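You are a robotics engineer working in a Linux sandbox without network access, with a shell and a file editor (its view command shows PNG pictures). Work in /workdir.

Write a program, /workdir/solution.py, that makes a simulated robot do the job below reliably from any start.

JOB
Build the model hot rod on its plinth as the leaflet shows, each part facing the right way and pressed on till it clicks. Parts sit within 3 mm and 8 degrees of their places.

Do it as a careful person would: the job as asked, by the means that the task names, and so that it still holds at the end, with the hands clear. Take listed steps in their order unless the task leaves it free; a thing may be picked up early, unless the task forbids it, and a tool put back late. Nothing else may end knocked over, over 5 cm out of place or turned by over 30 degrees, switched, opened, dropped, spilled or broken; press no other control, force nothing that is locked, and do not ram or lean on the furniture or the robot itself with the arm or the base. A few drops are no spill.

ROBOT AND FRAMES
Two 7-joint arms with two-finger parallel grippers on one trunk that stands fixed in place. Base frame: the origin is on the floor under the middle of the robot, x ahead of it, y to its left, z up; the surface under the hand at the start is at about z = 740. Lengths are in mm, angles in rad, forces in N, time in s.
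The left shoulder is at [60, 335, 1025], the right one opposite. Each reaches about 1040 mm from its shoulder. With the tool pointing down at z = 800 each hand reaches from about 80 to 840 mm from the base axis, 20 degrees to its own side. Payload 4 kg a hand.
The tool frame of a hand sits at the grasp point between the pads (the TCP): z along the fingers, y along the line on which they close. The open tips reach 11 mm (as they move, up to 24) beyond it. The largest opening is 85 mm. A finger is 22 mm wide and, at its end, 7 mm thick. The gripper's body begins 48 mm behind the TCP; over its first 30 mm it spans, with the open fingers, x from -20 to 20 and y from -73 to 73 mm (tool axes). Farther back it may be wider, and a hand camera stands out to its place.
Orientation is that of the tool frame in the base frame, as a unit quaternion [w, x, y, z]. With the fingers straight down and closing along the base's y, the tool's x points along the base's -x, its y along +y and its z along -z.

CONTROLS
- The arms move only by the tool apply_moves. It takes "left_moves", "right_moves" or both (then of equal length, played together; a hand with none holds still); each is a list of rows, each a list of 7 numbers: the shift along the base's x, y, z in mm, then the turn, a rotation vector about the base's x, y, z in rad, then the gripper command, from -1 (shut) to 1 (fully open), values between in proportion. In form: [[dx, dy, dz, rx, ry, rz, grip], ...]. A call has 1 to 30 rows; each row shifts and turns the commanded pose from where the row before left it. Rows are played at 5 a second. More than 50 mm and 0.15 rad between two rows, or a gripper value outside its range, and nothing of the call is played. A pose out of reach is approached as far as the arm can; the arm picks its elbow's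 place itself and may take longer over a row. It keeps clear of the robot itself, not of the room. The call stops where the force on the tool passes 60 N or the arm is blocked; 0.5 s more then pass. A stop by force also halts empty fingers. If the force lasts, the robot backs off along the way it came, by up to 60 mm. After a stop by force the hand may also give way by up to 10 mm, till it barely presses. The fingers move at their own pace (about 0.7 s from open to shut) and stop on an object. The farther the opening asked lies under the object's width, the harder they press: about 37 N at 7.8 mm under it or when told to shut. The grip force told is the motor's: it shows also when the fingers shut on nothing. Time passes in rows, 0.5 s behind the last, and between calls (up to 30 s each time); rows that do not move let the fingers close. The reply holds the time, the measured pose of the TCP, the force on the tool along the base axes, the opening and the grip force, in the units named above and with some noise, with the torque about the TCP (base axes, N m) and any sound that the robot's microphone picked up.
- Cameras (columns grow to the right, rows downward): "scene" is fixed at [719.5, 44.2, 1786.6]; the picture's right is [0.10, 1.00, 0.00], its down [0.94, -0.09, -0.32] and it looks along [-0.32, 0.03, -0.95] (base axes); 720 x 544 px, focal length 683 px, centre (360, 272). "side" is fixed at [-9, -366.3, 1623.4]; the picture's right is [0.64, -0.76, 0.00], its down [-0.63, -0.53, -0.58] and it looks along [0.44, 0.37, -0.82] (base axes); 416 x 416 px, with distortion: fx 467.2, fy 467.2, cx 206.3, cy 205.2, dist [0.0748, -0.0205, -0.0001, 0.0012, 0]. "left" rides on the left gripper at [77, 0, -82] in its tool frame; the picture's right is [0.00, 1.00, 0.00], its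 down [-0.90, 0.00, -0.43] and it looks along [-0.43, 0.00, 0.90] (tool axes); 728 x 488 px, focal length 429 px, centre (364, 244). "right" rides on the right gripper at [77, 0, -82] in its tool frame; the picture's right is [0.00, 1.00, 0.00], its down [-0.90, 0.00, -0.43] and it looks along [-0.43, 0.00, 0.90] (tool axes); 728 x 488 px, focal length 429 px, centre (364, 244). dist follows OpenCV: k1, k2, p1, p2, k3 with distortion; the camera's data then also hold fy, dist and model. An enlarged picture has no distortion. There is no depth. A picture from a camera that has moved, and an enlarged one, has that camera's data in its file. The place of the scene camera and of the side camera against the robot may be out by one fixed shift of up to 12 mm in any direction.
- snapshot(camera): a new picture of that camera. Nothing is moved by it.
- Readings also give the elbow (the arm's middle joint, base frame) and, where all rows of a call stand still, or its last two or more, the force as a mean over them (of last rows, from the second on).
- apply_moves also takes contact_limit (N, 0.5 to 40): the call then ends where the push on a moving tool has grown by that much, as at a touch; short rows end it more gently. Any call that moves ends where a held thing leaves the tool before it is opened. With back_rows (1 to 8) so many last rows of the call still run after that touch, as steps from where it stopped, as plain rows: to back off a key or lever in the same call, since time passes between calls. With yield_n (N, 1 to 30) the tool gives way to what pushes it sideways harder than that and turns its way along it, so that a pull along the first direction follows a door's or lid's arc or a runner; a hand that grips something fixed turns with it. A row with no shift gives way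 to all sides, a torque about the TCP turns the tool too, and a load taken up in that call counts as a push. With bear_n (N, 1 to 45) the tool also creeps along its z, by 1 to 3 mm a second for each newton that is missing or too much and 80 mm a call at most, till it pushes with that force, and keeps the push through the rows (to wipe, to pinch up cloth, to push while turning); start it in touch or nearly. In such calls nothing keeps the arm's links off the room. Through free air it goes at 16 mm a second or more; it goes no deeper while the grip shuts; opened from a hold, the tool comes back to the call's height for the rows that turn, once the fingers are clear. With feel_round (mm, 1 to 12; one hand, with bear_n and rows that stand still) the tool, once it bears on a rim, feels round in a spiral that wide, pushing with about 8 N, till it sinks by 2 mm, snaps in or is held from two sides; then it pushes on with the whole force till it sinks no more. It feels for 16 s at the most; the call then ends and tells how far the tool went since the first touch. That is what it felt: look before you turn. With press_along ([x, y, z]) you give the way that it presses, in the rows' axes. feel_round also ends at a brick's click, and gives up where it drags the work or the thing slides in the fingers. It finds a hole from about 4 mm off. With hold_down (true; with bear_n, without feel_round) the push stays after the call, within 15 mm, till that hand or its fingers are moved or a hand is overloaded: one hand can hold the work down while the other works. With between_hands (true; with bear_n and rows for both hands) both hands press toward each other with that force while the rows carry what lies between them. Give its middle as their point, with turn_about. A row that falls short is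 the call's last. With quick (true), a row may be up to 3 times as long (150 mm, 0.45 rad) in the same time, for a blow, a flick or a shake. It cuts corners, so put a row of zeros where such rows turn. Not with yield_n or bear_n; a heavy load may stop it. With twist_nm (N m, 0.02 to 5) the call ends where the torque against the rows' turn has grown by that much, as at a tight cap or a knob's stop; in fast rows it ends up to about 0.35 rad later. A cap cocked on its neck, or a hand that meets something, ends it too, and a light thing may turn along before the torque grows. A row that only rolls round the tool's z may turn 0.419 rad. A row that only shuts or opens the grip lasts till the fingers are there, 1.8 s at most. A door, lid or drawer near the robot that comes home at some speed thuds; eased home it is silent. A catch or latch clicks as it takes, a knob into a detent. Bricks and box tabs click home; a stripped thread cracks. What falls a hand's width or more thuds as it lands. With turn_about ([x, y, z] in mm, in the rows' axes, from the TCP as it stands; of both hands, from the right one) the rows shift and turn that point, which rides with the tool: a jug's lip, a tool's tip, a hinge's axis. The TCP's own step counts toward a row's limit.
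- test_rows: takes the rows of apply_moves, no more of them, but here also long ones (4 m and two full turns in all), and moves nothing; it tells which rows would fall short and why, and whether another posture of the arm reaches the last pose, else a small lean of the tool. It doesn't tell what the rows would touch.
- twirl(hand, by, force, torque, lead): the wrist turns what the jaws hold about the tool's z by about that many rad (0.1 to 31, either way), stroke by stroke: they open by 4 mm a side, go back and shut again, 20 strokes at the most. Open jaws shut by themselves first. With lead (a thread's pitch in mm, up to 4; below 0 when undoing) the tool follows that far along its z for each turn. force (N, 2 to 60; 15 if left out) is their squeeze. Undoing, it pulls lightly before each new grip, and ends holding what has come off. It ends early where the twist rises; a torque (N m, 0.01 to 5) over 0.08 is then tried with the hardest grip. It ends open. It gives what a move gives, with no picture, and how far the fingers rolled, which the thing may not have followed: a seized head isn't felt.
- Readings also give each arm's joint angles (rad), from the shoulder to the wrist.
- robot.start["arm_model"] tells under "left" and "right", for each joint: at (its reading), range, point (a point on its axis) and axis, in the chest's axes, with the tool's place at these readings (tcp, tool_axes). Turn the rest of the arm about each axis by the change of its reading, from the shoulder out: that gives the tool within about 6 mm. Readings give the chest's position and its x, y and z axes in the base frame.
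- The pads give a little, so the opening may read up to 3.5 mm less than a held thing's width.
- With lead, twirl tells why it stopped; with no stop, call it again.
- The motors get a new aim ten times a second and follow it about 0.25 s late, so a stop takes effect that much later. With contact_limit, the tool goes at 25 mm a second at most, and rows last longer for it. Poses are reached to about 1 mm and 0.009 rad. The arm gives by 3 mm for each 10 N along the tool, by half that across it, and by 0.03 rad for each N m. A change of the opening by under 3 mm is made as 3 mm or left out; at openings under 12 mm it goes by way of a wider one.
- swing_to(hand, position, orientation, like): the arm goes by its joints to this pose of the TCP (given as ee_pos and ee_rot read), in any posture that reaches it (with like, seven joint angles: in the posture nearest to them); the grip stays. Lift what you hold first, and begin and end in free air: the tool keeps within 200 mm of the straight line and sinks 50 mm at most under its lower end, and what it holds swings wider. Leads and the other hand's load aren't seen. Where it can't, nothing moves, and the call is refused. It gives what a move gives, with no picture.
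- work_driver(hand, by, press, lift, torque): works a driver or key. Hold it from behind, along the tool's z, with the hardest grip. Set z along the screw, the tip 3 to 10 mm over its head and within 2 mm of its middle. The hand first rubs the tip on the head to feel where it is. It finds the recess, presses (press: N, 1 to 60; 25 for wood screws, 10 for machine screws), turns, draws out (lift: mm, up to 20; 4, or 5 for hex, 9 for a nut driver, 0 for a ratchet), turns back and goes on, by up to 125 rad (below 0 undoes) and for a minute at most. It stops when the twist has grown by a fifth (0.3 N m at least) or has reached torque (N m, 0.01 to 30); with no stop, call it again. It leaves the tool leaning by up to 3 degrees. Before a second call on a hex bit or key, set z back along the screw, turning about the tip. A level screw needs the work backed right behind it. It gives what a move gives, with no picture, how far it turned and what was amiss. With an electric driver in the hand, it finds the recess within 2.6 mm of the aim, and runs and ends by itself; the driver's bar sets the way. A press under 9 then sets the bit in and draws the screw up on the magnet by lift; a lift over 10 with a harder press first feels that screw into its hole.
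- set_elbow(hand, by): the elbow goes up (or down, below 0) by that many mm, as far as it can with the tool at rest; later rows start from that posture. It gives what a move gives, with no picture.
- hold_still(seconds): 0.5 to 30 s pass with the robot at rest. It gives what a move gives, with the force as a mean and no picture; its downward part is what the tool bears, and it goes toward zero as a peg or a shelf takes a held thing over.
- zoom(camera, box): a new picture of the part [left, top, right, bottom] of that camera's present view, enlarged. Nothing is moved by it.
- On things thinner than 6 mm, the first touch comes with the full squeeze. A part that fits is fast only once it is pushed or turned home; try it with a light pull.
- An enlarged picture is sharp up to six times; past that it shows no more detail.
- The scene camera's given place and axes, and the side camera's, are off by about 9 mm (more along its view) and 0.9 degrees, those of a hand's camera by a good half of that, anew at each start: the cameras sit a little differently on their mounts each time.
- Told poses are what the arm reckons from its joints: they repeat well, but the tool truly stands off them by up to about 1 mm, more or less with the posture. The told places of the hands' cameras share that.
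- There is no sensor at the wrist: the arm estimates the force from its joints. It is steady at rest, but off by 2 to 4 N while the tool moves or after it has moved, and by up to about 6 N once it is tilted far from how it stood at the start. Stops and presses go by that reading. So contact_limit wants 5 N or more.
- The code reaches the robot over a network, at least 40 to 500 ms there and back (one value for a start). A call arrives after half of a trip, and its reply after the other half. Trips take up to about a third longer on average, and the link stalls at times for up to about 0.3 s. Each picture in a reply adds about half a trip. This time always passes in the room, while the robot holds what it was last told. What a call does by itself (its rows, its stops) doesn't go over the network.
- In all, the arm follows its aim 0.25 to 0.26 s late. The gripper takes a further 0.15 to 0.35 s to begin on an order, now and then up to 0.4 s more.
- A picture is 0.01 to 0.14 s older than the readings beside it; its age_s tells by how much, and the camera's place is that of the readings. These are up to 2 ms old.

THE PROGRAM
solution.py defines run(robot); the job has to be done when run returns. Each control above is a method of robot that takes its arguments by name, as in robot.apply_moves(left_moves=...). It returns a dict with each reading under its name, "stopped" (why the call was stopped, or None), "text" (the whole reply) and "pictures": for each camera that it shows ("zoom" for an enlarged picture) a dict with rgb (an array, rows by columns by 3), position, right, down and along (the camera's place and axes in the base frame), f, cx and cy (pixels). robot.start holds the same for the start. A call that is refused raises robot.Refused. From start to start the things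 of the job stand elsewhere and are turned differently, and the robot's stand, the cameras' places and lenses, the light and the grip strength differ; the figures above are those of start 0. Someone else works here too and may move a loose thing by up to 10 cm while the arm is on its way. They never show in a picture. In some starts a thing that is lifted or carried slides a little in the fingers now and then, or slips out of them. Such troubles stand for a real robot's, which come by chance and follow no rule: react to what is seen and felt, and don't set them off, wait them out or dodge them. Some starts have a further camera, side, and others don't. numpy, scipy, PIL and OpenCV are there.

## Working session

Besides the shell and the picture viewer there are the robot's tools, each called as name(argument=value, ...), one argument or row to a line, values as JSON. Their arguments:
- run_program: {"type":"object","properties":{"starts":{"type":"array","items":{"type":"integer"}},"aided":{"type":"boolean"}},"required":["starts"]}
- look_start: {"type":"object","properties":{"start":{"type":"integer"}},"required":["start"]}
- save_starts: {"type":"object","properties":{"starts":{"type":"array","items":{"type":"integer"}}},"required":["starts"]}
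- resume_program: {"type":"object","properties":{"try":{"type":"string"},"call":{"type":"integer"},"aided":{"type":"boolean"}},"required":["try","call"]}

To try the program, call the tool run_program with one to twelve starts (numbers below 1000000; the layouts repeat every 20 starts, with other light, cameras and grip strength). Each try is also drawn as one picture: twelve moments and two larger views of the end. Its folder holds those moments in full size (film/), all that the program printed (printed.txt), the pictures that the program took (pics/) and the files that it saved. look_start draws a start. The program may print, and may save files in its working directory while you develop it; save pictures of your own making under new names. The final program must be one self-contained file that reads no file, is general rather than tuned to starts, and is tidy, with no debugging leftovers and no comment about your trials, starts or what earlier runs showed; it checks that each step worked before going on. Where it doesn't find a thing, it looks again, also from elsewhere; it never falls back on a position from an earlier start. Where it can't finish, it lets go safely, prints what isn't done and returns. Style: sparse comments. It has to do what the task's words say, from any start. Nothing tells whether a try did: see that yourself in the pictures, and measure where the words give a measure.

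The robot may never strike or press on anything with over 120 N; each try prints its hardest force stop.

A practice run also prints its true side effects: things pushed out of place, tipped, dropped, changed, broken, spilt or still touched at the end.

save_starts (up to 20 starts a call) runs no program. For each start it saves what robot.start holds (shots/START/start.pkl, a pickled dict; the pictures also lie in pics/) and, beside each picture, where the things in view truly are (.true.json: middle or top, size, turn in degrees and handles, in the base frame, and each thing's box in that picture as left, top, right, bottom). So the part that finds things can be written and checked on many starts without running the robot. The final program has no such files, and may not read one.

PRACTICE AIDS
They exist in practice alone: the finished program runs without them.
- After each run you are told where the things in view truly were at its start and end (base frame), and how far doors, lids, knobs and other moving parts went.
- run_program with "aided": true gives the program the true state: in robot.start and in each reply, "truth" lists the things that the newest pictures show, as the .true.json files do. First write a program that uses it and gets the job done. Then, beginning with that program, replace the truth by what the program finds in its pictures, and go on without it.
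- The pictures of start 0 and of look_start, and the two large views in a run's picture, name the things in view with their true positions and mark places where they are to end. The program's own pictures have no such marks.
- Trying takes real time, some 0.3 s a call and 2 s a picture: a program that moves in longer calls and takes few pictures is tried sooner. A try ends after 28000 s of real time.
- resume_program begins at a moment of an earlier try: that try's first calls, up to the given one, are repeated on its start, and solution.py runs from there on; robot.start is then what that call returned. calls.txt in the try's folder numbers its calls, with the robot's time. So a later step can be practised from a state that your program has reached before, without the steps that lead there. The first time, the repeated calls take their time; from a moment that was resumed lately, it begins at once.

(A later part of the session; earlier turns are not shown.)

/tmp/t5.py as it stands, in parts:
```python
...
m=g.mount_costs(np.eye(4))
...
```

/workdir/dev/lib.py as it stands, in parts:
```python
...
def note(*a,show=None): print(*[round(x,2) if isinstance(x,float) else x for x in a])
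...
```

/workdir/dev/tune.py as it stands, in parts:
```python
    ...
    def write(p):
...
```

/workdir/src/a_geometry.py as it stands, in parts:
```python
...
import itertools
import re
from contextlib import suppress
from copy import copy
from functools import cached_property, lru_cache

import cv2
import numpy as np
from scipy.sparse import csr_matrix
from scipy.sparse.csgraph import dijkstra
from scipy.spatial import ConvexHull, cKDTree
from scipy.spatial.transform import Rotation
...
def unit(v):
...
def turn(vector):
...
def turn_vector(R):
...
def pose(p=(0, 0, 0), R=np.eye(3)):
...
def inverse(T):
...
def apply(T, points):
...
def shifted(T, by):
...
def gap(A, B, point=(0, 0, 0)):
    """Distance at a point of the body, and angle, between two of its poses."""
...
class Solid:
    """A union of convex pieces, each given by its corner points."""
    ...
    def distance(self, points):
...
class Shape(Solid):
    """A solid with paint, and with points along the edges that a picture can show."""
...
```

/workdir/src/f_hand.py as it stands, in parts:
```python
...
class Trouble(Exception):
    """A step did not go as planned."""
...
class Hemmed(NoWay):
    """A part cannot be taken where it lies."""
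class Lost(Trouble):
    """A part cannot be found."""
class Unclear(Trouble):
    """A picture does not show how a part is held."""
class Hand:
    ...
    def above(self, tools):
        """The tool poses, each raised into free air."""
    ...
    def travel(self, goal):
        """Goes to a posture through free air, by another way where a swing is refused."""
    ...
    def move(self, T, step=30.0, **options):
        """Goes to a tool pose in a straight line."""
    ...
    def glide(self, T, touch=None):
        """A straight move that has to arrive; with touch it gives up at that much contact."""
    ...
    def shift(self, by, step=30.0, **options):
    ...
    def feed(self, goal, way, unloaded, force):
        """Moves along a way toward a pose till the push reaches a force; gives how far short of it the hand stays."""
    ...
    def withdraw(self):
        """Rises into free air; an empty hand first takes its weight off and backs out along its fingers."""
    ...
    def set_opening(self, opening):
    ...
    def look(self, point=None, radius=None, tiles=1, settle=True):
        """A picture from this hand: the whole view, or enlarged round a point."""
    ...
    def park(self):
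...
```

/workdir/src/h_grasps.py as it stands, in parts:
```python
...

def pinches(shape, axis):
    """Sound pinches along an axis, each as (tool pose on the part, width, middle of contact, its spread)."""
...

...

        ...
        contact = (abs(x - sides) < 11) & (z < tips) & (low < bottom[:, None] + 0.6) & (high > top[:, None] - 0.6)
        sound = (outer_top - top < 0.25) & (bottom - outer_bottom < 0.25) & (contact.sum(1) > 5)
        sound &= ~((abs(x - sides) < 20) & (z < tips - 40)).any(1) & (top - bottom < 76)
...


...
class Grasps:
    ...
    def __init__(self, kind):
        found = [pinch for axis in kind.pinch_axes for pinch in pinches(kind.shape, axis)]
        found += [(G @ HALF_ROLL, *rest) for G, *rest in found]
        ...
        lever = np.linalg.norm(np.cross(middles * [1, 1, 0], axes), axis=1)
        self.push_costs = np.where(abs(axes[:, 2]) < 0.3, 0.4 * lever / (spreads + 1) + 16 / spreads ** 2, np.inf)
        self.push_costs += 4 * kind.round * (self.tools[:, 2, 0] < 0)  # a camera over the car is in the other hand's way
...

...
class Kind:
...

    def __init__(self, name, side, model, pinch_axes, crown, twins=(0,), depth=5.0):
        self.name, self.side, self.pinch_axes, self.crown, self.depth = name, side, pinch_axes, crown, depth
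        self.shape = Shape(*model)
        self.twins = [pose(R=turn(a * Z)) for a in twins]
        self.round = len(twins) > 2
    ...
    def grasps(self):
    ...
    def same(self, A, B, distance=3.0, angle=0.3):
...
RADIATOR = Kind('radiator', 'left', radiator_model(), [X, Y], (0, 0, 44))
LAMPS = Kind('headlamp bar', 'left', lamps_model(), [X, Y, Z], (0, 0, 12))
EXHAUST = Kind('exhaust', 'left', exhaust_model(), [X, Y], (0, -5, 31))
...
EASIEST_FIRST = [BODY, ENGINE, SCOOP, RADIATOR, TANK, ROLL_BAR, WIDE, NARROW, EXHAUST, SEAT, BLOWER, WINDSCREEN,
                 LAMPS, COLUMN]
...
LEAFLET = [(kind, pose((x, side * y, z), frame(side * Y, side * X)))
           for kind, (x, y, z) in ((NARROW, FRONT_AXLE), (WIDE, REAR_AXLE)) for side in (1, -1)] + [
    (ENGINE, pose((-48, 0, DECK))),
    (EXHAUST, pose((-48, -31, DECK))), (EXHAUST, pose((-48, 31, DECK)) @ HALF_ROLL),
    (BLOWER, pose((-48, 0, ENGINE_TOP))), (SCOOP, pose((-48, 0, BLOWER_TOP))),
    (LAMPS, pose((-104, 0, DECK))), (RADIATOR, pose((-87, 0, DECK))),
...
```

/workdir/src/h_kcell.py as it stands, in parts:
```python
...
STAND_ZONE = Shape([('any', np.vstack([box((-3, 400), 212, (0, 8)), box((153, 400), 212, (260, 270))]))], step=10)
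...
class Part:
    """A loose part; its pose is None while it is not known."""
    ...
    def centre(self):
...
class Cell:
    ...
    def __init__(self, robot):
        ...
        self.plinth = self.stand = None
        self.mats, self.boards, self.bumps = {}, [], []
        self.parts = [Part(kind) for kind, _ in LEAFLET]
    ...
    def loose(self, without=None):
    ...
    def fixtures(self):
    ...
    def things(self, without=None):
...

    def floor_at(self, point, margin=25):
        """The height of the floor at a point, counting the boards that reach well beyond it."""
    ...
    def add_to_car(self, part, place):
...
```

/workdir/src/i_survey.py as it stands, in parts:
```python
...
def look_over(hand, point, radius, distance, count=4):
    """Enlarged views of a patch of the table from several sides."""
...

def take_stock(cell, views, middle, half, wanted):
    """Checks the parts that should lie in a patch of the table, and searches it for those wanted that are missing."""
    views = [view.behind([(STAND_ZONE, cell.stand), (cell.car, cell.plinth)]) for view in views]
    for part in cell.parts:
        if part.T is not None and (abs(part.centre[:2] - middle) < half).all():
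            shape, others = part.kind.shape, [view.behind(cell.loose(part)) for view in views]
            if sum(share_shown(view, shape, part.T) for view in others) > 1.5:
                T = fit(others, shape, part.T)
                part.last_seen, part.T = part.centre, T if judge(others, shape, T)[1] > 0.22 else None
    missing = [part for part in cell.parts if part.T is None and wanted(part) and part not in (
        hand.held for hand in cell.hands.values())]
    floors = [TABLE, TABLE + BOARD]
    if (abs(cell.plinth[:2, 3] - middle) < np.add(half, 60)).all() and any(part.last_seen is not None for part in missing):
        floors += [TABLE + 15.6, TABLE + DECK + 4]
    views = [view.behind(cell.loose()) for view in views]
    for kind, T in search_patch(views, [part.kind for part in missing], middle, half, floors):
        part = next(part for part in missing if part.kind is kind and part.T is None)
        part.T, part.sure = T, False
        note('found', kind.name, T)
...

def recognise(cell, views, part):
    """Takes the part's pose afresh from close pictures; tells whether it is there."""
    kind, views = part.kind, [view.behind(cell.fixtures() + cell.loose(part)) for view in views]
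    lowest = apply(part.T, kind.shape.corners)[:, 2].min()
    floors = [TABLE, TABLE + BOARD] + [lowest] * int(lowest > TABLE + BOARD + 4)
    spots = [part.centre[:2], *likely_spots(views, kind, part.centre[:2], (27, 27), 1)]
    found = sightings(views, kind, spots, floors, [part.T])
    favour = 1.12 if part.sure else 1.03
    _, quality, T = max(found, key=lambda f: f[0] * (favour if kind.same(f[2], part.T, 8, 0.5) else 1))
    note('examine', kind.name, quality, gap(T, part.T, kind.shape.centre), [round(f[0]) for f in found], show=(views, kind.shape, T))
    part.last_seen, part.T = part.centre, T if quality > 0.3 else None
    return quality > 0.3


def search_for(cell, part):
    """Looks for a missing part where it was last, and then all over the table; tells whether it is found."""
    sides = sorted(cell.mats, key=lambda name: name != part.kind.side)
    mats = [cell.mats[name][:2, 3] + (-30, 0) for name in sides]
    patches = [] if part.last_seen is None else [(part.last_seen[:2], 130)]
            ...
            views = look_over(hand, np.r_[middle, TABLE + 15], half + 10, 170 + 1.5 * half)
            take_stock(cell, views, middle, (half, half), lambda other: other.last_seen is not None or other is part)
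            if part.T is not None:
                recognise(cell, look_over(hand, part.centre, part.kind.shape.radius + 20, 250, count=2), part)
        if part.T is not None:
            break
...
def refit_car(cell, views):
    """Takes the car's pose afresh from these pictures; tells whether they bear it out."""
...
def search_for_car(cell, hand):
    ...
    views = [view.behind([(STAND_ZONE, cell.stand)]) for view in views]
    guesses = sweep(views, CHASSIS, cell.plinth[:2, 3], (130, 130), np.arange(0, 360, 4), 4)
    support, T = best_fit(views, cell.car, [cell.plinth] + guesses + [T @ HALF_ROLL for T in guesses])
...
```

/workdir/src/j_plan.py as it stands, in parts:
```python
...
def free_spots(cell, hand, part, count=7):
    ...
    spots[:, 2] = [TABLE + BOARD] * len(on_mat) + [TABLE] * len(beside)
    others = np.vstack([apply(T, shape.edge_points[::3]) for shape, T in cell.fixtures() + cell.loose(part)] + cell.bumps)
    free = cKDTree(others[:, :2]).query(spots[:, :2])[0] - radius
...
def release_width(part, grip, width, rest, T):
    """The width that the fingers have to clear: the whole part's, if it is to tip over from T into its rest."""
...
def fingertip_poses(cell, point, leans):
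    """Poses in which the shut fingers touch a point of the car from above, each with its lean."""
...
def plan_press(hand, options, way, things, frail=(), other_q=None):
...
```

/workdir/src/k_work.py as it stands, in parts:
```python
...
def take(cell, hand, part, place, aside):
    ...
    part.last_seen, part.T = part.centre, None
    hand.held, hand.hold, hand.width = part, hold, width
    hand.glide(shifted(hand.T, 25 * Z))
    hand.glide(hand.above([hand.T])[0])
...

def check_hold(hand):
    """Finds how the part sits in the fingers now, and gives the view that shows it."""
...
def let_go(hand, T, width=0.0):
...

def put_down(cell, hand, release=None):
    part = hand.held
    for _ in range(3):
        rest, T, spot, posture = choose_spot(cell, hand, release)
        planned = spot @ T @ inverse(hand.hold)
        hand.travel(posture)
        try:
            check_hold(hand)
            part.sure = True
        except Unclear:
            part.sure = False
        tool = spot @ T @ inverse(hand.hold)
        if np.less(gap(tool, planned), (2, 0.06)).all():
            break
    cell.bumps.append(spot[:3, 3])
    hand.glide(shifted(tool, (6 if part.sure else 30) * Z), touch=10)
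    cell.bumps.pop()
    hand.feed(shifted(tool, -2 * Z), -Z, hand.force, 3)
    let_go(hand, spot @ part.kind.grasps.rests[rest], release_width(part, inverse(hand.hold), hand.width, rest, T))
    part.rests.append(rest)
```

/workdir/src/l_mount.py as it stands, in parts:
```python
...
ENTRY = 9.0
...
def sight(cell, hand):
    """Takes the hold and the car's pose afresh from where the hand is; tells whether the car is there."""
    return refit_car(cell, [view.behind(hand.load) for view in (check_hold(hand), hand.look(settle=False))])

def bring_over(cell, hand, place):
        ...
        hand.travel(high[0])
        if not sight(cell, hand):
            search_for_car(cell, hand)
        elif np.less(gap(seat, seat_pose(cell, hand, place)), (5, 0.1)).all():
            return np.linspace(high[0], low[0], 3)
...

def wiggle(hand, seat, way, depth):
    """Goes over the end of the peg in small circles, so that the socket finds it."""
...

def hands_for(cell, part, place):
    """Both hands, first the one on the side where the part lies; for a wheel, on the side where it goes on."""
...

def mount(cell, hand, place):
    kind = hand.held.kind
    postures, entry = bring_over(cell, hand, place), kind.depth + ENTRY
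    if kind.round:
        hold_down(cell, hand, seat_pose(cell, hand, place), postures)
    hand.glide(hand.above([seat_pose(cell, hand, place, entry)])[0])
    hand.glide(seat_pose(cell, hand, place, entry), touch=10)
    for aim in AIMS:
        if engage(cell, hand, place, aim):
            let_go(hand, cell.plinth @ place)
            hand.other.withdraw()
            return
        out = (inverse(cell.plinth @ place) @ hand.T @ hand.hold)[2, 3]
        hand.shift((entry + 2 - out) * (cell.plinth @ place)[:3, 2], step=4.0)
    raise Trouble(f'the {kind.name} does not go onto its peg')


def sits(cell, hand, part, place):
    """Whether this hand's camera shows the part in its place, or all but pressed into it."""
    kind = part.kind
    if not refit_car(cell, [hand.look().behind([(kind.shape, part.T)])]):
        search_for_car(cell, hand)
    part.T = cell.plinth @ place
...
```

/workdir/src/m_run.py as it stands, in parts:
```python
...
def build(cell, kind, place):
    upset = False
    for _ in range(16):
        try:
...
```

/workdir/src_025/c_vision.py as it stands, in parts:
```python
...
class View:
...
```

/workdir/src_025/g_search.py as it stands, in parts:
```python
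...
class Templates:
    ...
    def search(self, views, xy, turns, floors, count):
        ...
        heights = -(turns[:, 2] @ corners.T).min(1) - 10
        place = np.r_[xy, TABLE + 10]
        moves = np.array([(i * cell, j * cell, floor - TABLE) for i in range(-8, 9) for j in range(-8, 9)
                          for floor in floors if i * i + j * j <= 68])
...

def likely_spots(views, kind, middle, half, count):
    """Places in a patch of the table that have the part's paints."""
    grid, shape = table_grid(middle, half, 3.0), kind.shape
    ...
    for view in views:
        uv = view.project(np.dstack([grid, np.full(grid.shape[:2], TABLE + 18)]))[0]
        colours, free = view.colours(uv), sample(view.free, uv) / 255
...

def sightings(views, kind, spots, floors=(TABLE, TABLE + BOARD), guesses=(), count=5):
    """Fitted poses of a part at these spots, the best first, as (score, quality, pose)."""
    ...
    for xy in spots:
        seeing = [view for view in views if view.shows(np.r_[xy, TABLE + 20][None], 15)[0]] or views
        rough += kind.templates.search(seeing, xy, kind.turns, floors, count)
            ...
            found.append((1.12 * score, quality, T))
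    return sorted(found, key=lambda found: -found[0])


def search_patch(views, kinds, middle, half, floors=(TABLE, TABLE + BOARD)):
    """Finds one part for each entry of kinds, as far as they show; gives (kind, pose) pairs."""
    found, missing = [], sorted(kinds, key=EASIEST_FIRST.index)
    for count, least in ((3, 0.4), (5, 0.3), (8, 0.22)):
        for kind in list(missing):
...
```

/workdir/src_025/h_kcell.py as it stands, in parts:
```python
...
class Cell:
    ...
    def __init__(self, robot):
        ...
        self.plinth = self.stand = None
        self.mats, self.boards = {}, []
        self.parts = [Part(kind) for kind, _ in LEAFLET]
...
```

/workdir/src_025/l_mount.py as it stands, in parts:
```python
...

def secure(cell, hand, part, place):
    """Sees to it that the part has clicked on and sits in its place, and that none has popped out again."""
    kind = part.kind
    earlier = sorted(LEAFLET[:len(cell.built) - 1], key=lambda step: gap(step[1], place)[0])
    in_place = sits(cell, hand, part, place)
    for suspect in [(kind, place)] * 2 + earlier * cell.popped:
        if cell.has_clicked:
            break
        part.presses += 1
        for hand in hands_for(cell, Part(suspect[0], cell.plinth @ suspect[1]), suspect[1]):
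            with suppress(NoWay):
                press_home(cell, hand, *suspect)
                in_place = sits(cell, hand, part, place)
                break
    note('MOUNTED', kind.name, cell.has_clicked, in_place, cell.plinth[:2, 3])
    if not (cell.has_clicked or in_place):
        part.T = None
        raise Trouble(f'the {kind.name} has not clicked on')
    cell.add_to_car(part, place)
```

View /workdir/pics/a.png

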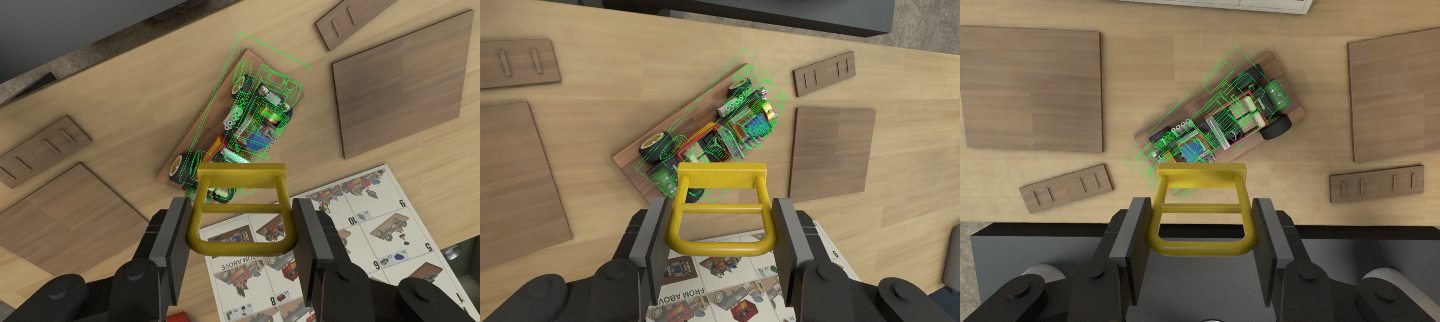

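```bash
cd /workdir; cp -r src src_026; python3 - <<'E'
import re
def sub(f,a,b,count=1):
    s=open('src/'+f).read(); assert a in s,(f,a); open('src/'+f,'w').write(s.replace(a,b,count))
def func(f,name,new):
    s=open('src/'+f).read(); m=re.search(r'^def %s\(.*?(?=^\n\n\S|\Z)'%name,s,re.S|re.M); assert m,name
    open('src/'+f,'w').write(s[:m.start()]+new.lstrip('\n')+s[m.end():] if new else s[:m.start()]+s[m.end()+2:])
open('dev/ed.py','w').write('''import re
def sub(f,a,b,count=1):
    s=open('/workdir/src/'+f).read(); assert a in s,(f,a); open('/workdir/src/'+f,'w').write(s.replace(a,b,count))
def func(f,name,new):
    s=open('/workdir/src/'+f).read(); m=re.search(r'^def %s\\(.*?(?=^\\n\\n\\S|\\Z)'%name,s,re.S|re.M); assert m,name
    open('/workdir/src/'+f,'w').write(s[:m.start()]+new.lstrip('\\n')+s[m.end():] if new else s[:m.start()]+s[m.end()+2:])
''')
# grasps
sub('h_grasps.py','def pinches(shape, axis):','def pinches(shape, axis, taper):')
sub('h_grasps.py','(outer_top - top < 0.25) & (bottom - outer_bottom < 0.25)','(outer_top - top < taper) & (bottom - outer_bottom < taper)')
sub('h_grasps.py','pinches(kind.shape, axis)]','pinches(kind.shape, axis, kind.taper)]')
sub('h_grasps.py','0.4 * lever / (spreads + 1) + 16 / spreads ** 2, np.inf)','np.minimum(20 * lever / spreads ** 2, 16) + 16 / spreads ** 2, np.inf)')
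sub('h_grasps.py','twins=(0,), depth=5.0):','twins=(0,), depth=5.0, taper=0.25):')
sub('h_grasps.py','        self.shape = Shape(*model)\n','        self.shape, self.taper = Shape(*model), taper\n')
sub('h_grasps.py',"[X, Y, Z], (0, 0, 12))","[X, Y, Z], (0, 0, 12), taper=0.45)")
# hold
func('k_work.py','check_hold','''
def check_hold(cell, hand):
    """Finds how the part sits in the fingers now, and gives the view that shows it."""
    kind, T = hand.held.kind, hand.T @ hand.hold
    if hand.is_empty:
        raise Trouble(f'the {kind.name} has slipped out')
    view = hand.look(apply(T, kind.shape.centre), kind.shape.radius + 10)
    views = [view.behind([(cell.car, cell.plinth)])]
    ray = np.r_[unit(apply(T, kind.shape.centre) - view.eye), 0, 0, 0]
    found = [T] + [fit(views, kind.shape, T, (5, 2, 1, 0.6), springs(2.5, angle) + 30 * np.outer(ray, ray), starts=60)
                   for angle in (0.04, 0.2)]
    found.append(fit(views, kind.shape, T, (10, 5, 2, 1, 0.6), springs((12, 4, 12), 0.5, hand.T[:3, :3]), starts=90))
    qualities = np.array([judge(views, kind.shape, guess)[1] for guess in found])
    best = (qualities - (0, 0.03, 0.07, 0.13)).argmax()
    note('hold', qualities, best, (found[best][:3, 3] - T[:3, 3]) @ hand.T[:3, :3],
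         np.degrees(turn_vector(found[best][:3, :3] @ T[:3, :3].T)) @ hand.T[:3, :3], show=(views, kind.shape, found[best]))
    if qualities[best] < 0.33:
        raise Unclear(f'the {kind.name} is not to be made out in the grip')
    hand.hold = inverse(hand.T) @ found[best]
    return view
''')
func('k_work.py','put_down','''
def put_down(cell, hand, release=None):
    part = hand.held
    for _ in range(3):
        rest, T, spot, posture = choose_spot(cell, hand, release)
        planned = spot @ T @ inverse(hand.hold)
        hand.travel(posture)
        part.sure = False
        with suppress(Unclear):
            check_hold(cell, hand)
            part.sure = True
        tool = spot @ T @ inverse(hand.hold)
        if np.less(gap(tool, planned), (2, 0.06)).all():
            break
    hand.move(shifted(tool, (6 if part.sure else 30) * Z), contact_limit=10)
    part.sure &= hand.feed(shifted(tool, -2 * Z), -Z, hand.force, 3) < 6
    let_go(hand, spot @ part.kind.grasps.rests[rest], release_width(part, inverse(hand.hold), hand.width, rest, T))
    part.rests.append(rest)


def drag_free(cell, hand, part):
    """Draws a part that is hemmed in toward more room, under the shut fingers' tips."""
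    spots, others = apply(part.T, part.kind.shape.spots), cell.things(part)
    walls = [(shape, inverse(T)) for shape, T in others if T[2, 3] + shape.radius > spots[:, 2].min()
             and (shape not in (MAT, RACK) or spots[:, 2].min() < TABLE + BOARD / 2)]
    home = cell.mats[hand.name][:3, 3]

    def room(way):
        swept = np.vstack([spots[::5] + share * way + 3 * Z for share in (0.3, 0.65, 1)])
        apart = np.min([shape.distance(apply(back, swept)) for shape, back in walls], 0)
        return np.where(apart < 0, 10 * apart, np.minimum(apart, 30)).mean() - 0.03 * np.linalg.norm(part.centre + way - home)

    way = max((turn(a * Z) @ X * 30 for a in np.arange(16) * np.pi / 8), key=room)
    top = spots[(spots[:, 2] - 0.7 * np.linalg.norm((spots - part.centre)[:, :2], axis=1)).argmax()]
    options = [(8 * lean ** 2, T) for T, lean in fingertip_poses(cell, top, (0.25, 0.5))]
    hand.other.park()
    tool, postures = plan_press(hand, options, -Z, others)
    note('drag', part.kind.name, way)
    hand.set_opening(0)
    hand.travel(postures[0])
    hand.move(shifted(tool, 15 * Z), contact_limit=10)
    hand.feed(shifted(tool, -4 * Z), -Z, hand.force, 5)
    hand.shift(way, step=3.0, contact_limit=15)
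    part.T, part.sure = shifted(part.T, 0.8 * (hand.T[:3, 3] - tool[:3, 3]) * (1, 1, 0)), False
    hand.withdraw()
    look_closely(cell, hand, part)
''')
sub('k_work.py',"    hand.held, hand.hold, hand.width = part, hold, width\n","    hand.held, hand.hold, hand.width, part.presses = part, hold, width, 0\n")
sub('j_plan.py'," + cell.bumps)",")")
sub('h_kcell.py',"self.mats, self.boards, self.bumps = {}, [], []","self.mats, self.boards = {}, []")
sub('h_kcell.py','''    def floor_at(''','''    def standing_over(self, floors):
        """The stand, and what of the car is higher than these floors."""
        pieces = [piece for piece in self.car.pieces if TABLE + piece[:, 2].max() > max(floors) + 3]
        return [(STAND_ZONE, self.stand)] + ([(Solid(pieces), self.plinth)] if pieces else [])

    def has_room(self, shape, T):
        """Whether the car leaves room for a shape at this pose."""
        return (self.car.distance(apply(inverse(self.plinth) @ T, shape.spots)) < -1.5).mean() < 0.08

    def floor_at(''')
# search
sub('g_search.py','def likely_spots(views, kind, middle, half, count):','def likely_spots(views, kind, middle, half, floors, count):')
sub('g_search.py','np.full(grid.shape[:2], TABLE + 18)','np.full(grid.shape[:2], np.mean(floors) + 14)')
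sub('g_search.py','def sightings(views, kind, spots, floors=(TABLE, TABLE + BOARD), guesses=(), count=5):','def sightings(cell, views, kind, spots, floors, guesses=(), count=5):')
sub('g_search.py','view.shows(np.r_[xy, TABLE + 20][None], 15)','view.shows(np.r_[xy, max(floors) + 12][None], 15)')
sub('g_search.py','    return sorted(found, key=lambda found: -found[0])','    return sorted((f for f in found if cell.has_room(kind.shape, f[2])), key=lambda f: -f[0])')
sub('g_search.py','def search_patch(views, kinds, middle, half, floors=(TABLE, TABLE + BOARD)):','def search_patch(cell, views, kinds, middle, half, floors):')
sub('g_search.py','''    found, missing = [], sorted(kinds, key=EASIEST_FIRST.index)
    for count, least in ((3, 0.4), (5, 0.3), (8, 0.22)):''','''    views = [view.behind(cell.standing_over(floors) + cell.loose()) for view in views]
    found, missing = [], sorted(kinds, key=EASIEST_FIRST.index)
    for count, least in ((3, 0.4), (5, 0.3), (8, 0.22)) if min(floors) == TABLE else ((4, 0.4),):''')
sub('g_search.py','likely_spots(views, kind, middle, half, count)\n            for _, quality, T in sightings(views,','likely_spots(views, kind, middle, half, floors, count)\n            for _, quality, T in sightings(cell, views,')
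sub('g_search.py','''        place = np.r_[xy, TABLE + 10]
        moves = np.array([(i * cell, j * cell, floor - TABLE)''','''        place = np.r_[xy, min(floors) + 10]
        moves = np.array([(i * cell, j * cell, floor - min(floors))''')
sub('g_search.py','LYING = ','GROUND = TABLE + np.array([0, BOARD])\nSTOREYS = [TABLE + np.array(heights) for heights in ((15.6, 27), (38, DECK, 58), (68, 79, 90, 100))]\nLYING = ')
func('i_survey.py','take_stock','''
def take_stock(cell, views, middle, half, wanted):
    """Checks the parts that should lie in a patch of the table, and searches it for those wanted that are missing."""
    for part in cell.parts:
        if part.T is not None and (abs(part.centre[:2] - middle) < half).all():
            shape, others = part.kind.shape, [view.behind(cell.fixtures() + cell.loose(part)) for view in views]
            if sum(share_shown(view, shape, part.T) for view in others) > 1.5:
                T = fit(others, shape, part.T)
                part.last_seen, part.T = part.centre, T if judge(others, shape, T)[1] > 0.22 else None
    held = [hand.held for hand in cell.hands.values()]
    for floors in [GROUND] + STOREYS * cell.reaches_into(middle, half):
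        missing = [part for part in cell.parts if part.T is None and wanted(part) and part not in held
                   and (floors is GROUND or part.last_seen is not None)]
        for kind, T in search_patch(cell, views, [part.kind for part in missing], middle, half, floors):
            part = next(part for part in missing if part.kind is kind and part.T is None)
            part.T, part.sure = T, False
            note('found', kind.name, T)
''')
sub('h_kcell.py','''    def floor_at(''','''    def reaches_into(self, middle, half):
        """Whether the car stands in this patch of the table."""
        return bool((abs(self.plinth[:2, 3] - middle) < np.add(half, 40)).all())

    def floor_at(''')
func('i_survey.py','recognise','''
def recognise(cell, views, part):
    """Takes the part's pose afresh from close pictures; tells whether it is there."""
    kind, lowest = part.kind, apply(part.T, part.kind.shape.corners)[:, 2].min()
    floors = GROUND if lowest < TABLE + BOARD + 4 else np.maximum(lowest + np.array([-9, 0, 6]), TABLE)
    views = [view.behind(cell.standing_over(floors) + cell.loose(part)) for view in views]
    spots = [part.centre[:2], *likely_spots(views, kind, part.centre[:2], (27, 27), floors, 1)]
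    found = sightings(cell, views, kind, spots, floors, [part.T]) or [(0, 0, part.T)]
    favour = 1.12 if part.sure else 1.03
    _, quality, T = max(found, key=lambda f: f[0] * (favour if kind.same(f[2], part.T, 8, 0.5) else 1))
    note('examine', kind.name, quality, gap(T, part.T, kind.shape.centre), [round(f[0]) for f in found[:5]], show=(views, kind.shape, T))
    part.last_seen, part.T = part.centre, T if quality > 0.3 else None
    return quality > 0.3


def look_closely(cell, hand, part):
    return recognise(cell, look_over(hand, part.centre, part.kind.shape.radius + 25, 250, count=2), part)
''')
sub('i_survey.py','''            take_stock(cell, views, middle, (half, half), lambda other: other.last_seen is not None or other is part)
            if part.T is not None:
                recognise(cell, look_over(hand, part.centre, part.kind.shape.radius + 20, 250, count=2), part)
''','''            if cell.reaches_into(middle, half - 40) and not refit_car(cell, views):
                search_for_car(cell, hand)
            take_stock(cell, views, middle, (half, half), lambda other: other.last_seen is not None or other is part)
            if part.T is not None:
                look_closely(cell, hand, part)
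''')
sub('i_survey.py',"guesses = sweep(views, CHASSIS, cell.plinth[:2, 3], (130, 130)","guesses = sweep(views, cell.car, cell.plinth[:2, 3], (130, 130)")
# mount
sub('l_mount.py','(check_hold(hand), hand.look(settle=False))','(check_hold(cell, hand), hand.look(settle=False))')
func('l_mount.py','mount','''
def mount(cell, hand, place):
    kind = hand.held.kind
    postures, entry = bring_over(cell, hand, place), kind.depth + ENTRY
    if kind.round:
        hold_down(cell, hand, seat_pose(cell, hand, place), postures)
    hand.glide(hand.above([seat_pose(cell, hand, place, entry)])[0])
    hand.glide(seat_pose(cell, hand, place, entry), touch=10)
    hold = hand.hold
    for aim in AIMS:
        if not sight(cell, hand):
            raise Trouble('the car is not to be made out')
        if not kind.same(hand.hold, hold, 8, 0.22):
            raise Trouble(f'the {kind.name} has turned in the grip')
        if engage(cell, hand, place, aim):
            let_go(hand, cell.plinth @ place)
            hand.other.withdraw()
            return
        out = (inverse(cell.plinth @ place) @ hand.T @ hand.hold)[2, 3]
        hand.shift(max(entry + 2 - out, 8) * (cell.plinth @ place)[:3, 2], step=4.0)
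    raise Trouble(f'the {kind.name} does not go onto its peg')
''')
sub('l_mount.py','''    if not sight(cell, hand):
        raise Trouble('the car is not to be made out')
    seat, way''','''    seat, way''')
func('l_mount.py','secure','''
def secure(cell, hand, part, place):
    """Sees to it that the part has clicked on, and that none has popped out again."""
    kind = part.kind
    earlier = sorted(LEAFLET[:len(cell.built) - 1], key=lambda step: gap(step[1], place)[0]) * ('pop' in cell.sounds)
    own, in_place = [(kind, place)] * 2, sits(cell, hand, part, place)
    for suspect in earlier + own if cell.sounds[-1:] == ['snap'] else own + earlier:
        if cell.has_clicked:
            break
        if not (in_place or (look_closely(cell, hand, part) and rides_peg(cell, part, place))):
            raise Trouble(f'the {kind.name} is not on its peg')
        part.presses += 1
        for hand in hands_for(cell, Part(suspect[0], cell.plinth @ suspect[1]), suspect[1]):
            with suppress(NoWay):
                press_home(cell, hand, *suspect)
                in_place = sits(cell, hand, part, place)
                break
    note('MOUNTED', kind.name, cell.has_clicked, in_place, cell.plinth[:2, 3])
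    if not (cell.has_clicked or (in_place and part.presses > 3)):
        raise Trouble(f'the {kind.name} has not clicked on')
    cell.add_to_car(part, place)
''')
func('m_run.py','advance','''
def make_room(cell, part):
    """Puts a close neighbour of the part aside, or else draws the part itself into the open."""
    near = cKDTree(apply(part.T, part.kind.shape.spots))
    gaps = {other: near.query(apply(other.T, other.kind.shape.spots))[0].min()
            for other in cell.parts if other.T is not None and other is not part}
    if taken := take_any(cell, sorted((other for other in gaps if gaps[other] < 18), key=gaps.get), aside=True):
        return put_down(cell, *taken)
    for hand in nearer_first(cell, part.centre[1] - cell.plinth[1, 3] / 2):
        with suppress(NoWay):
            return drag_free(cell, hand, part)
    raise Hemmed(f'no way to take the {part.kind.name}')


def advance(cell, kind, place):
    """Brings a part of this kind one move nearer to its place; tells whether it is on."""
    for part in cell.parts:
        if part.T is None and not part.given_up:
            search_for(cell, part)
    parts = [part for part in cell.parts if part.kind is kind]
    if all(part.T is None for part in parts) and not search_for(cell, parts[0]):
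        raise Lost(f'the {kind.name} is nowhere to be seen')
    parts = [part for part in parts if part.T is not None]
    for part in parts:
        if rides_peg(cell, part, place) and (part.presses < 4 or kind.round):
            hand = hands_for(cell, part, place)[0]
            look_over(hand, part.centre, 60, 220, count=1)
            secure(cell, hand, part, place)
            return True
    taken = take_any(cell, parts)
    if not taken:
        make_room(cell, parts[0])
        return False
    hand, release = taken
    if release is not None:
        put_down(cell, hand, release)
        return False
    part = hand.held
    mount(cell, hand, place)
    secure(cell, hand, part, place)
    return True
''')
func('l_mount.py','hands_for','''
def nearer_first(cell, y):
    return sorted(cell.hands.values(), key=lambda hand: -hand.side * y)


def hands_for(cell, part, place):
    """Both hands, first the one on the side where the part lies; for a wheel, on the side where it goes on."""
    if part.kind.round:
        return nearer_first(cell, (cell.plinth @ place)[1, 2])
    return nearer_first(cell, part.centre[1] - cell.plinth[1, 3] / 2)
''')
sub('m_run.py','for _ in range(16):','for _ in range(24):')
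E
git diff --no-index --stat src_026 src | tail -1; ./mk.sh dev/xr.py; python3 /tmp/t5.py 'headlamp bar' | grep -E 'from \[1|mount'
```

```text
from [1. 0. 0.] to [0.26 0.   0.97] cost 15.8 w 21.4 z [-0.5   0.   -0.87] p [24.1 -0.  20.7] gc 6.3 push 20.9
mount from [-1. -0. -0.] 32.5 w 57.7 z [ 0.38  0.   -0.92] p [-16.9  -0.   26.7] gc 4.7 push 21.4
mount from [1. 0. 0.] 24.5 w 21.4 z [-0.5   0.   -0.87] p [21.4 -0.  16. ] gc 4.9 push 11.3
mount from [0. 0. 1.] 4.0 w 11.4 z [ 0. -0. -1.] p [-0.   0.  28.3] gc 3.1 push 0.4bash: git: command not found
```

```bash
cd /workdir; wc -l src/*.py; ls; ls dev; cat mk.sh
```

```text
   308 src/a_geometry.py
    36 src/b_kit.py
   112 src/b_parts.py
   219 src/c_vision.py
    52 src/c_zcolour.py
    51 src/d_gripper.py
    63 src/e_arm.py
   294 src/f_hand.py
   127 src/g_layout.py
   186 src/g_search.py
   205 src/h_grasps.py
    88 src/h_kcell.py
   178 src/i_survey.py
   166 src/j_plan.py
   136 src/k_work.py
   196 src/l_mount.py
   110 src/m_run.py
  2527 total
__pycache__
dev
mk.sh
pics
runs
shots
solution.py
src
src_025
src_026
start0
ba.py
bias.py
bias2.py
cal005.pkl
carfit.py
chassis.pkl
chassis2.pkl
corr0.pkl
dev.py
ed.py
from.sh
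hd.py
hd2.py
init0.pkl
lab.pkl
lg.sh
lib.py
models.py
ortho.py
p2.py
p4.py
p5.py
p6.py
pfit.py
raw.py
rec.py
retune.py
routes.py
scene0.pkl
scene1.pkl
scene2.pkl
scene4.pkl
scene6.pkl
scene7.pkl
seg.sh
sf.py
sheet.py
sum.sh
survey_head.py
t1.py
t2.py
t3.py
t4.py
tune.py
x1.py
x2.py
x3.py
x4.py
xh.py
xr.py
#!/bin/bash
# usage: mk.sh [extra files]
cat /workdir/src/*.py /workdir/dev/dev.py $@ > /workdir/solution.py
python3 -m py_compile /workdir/solution.py
```

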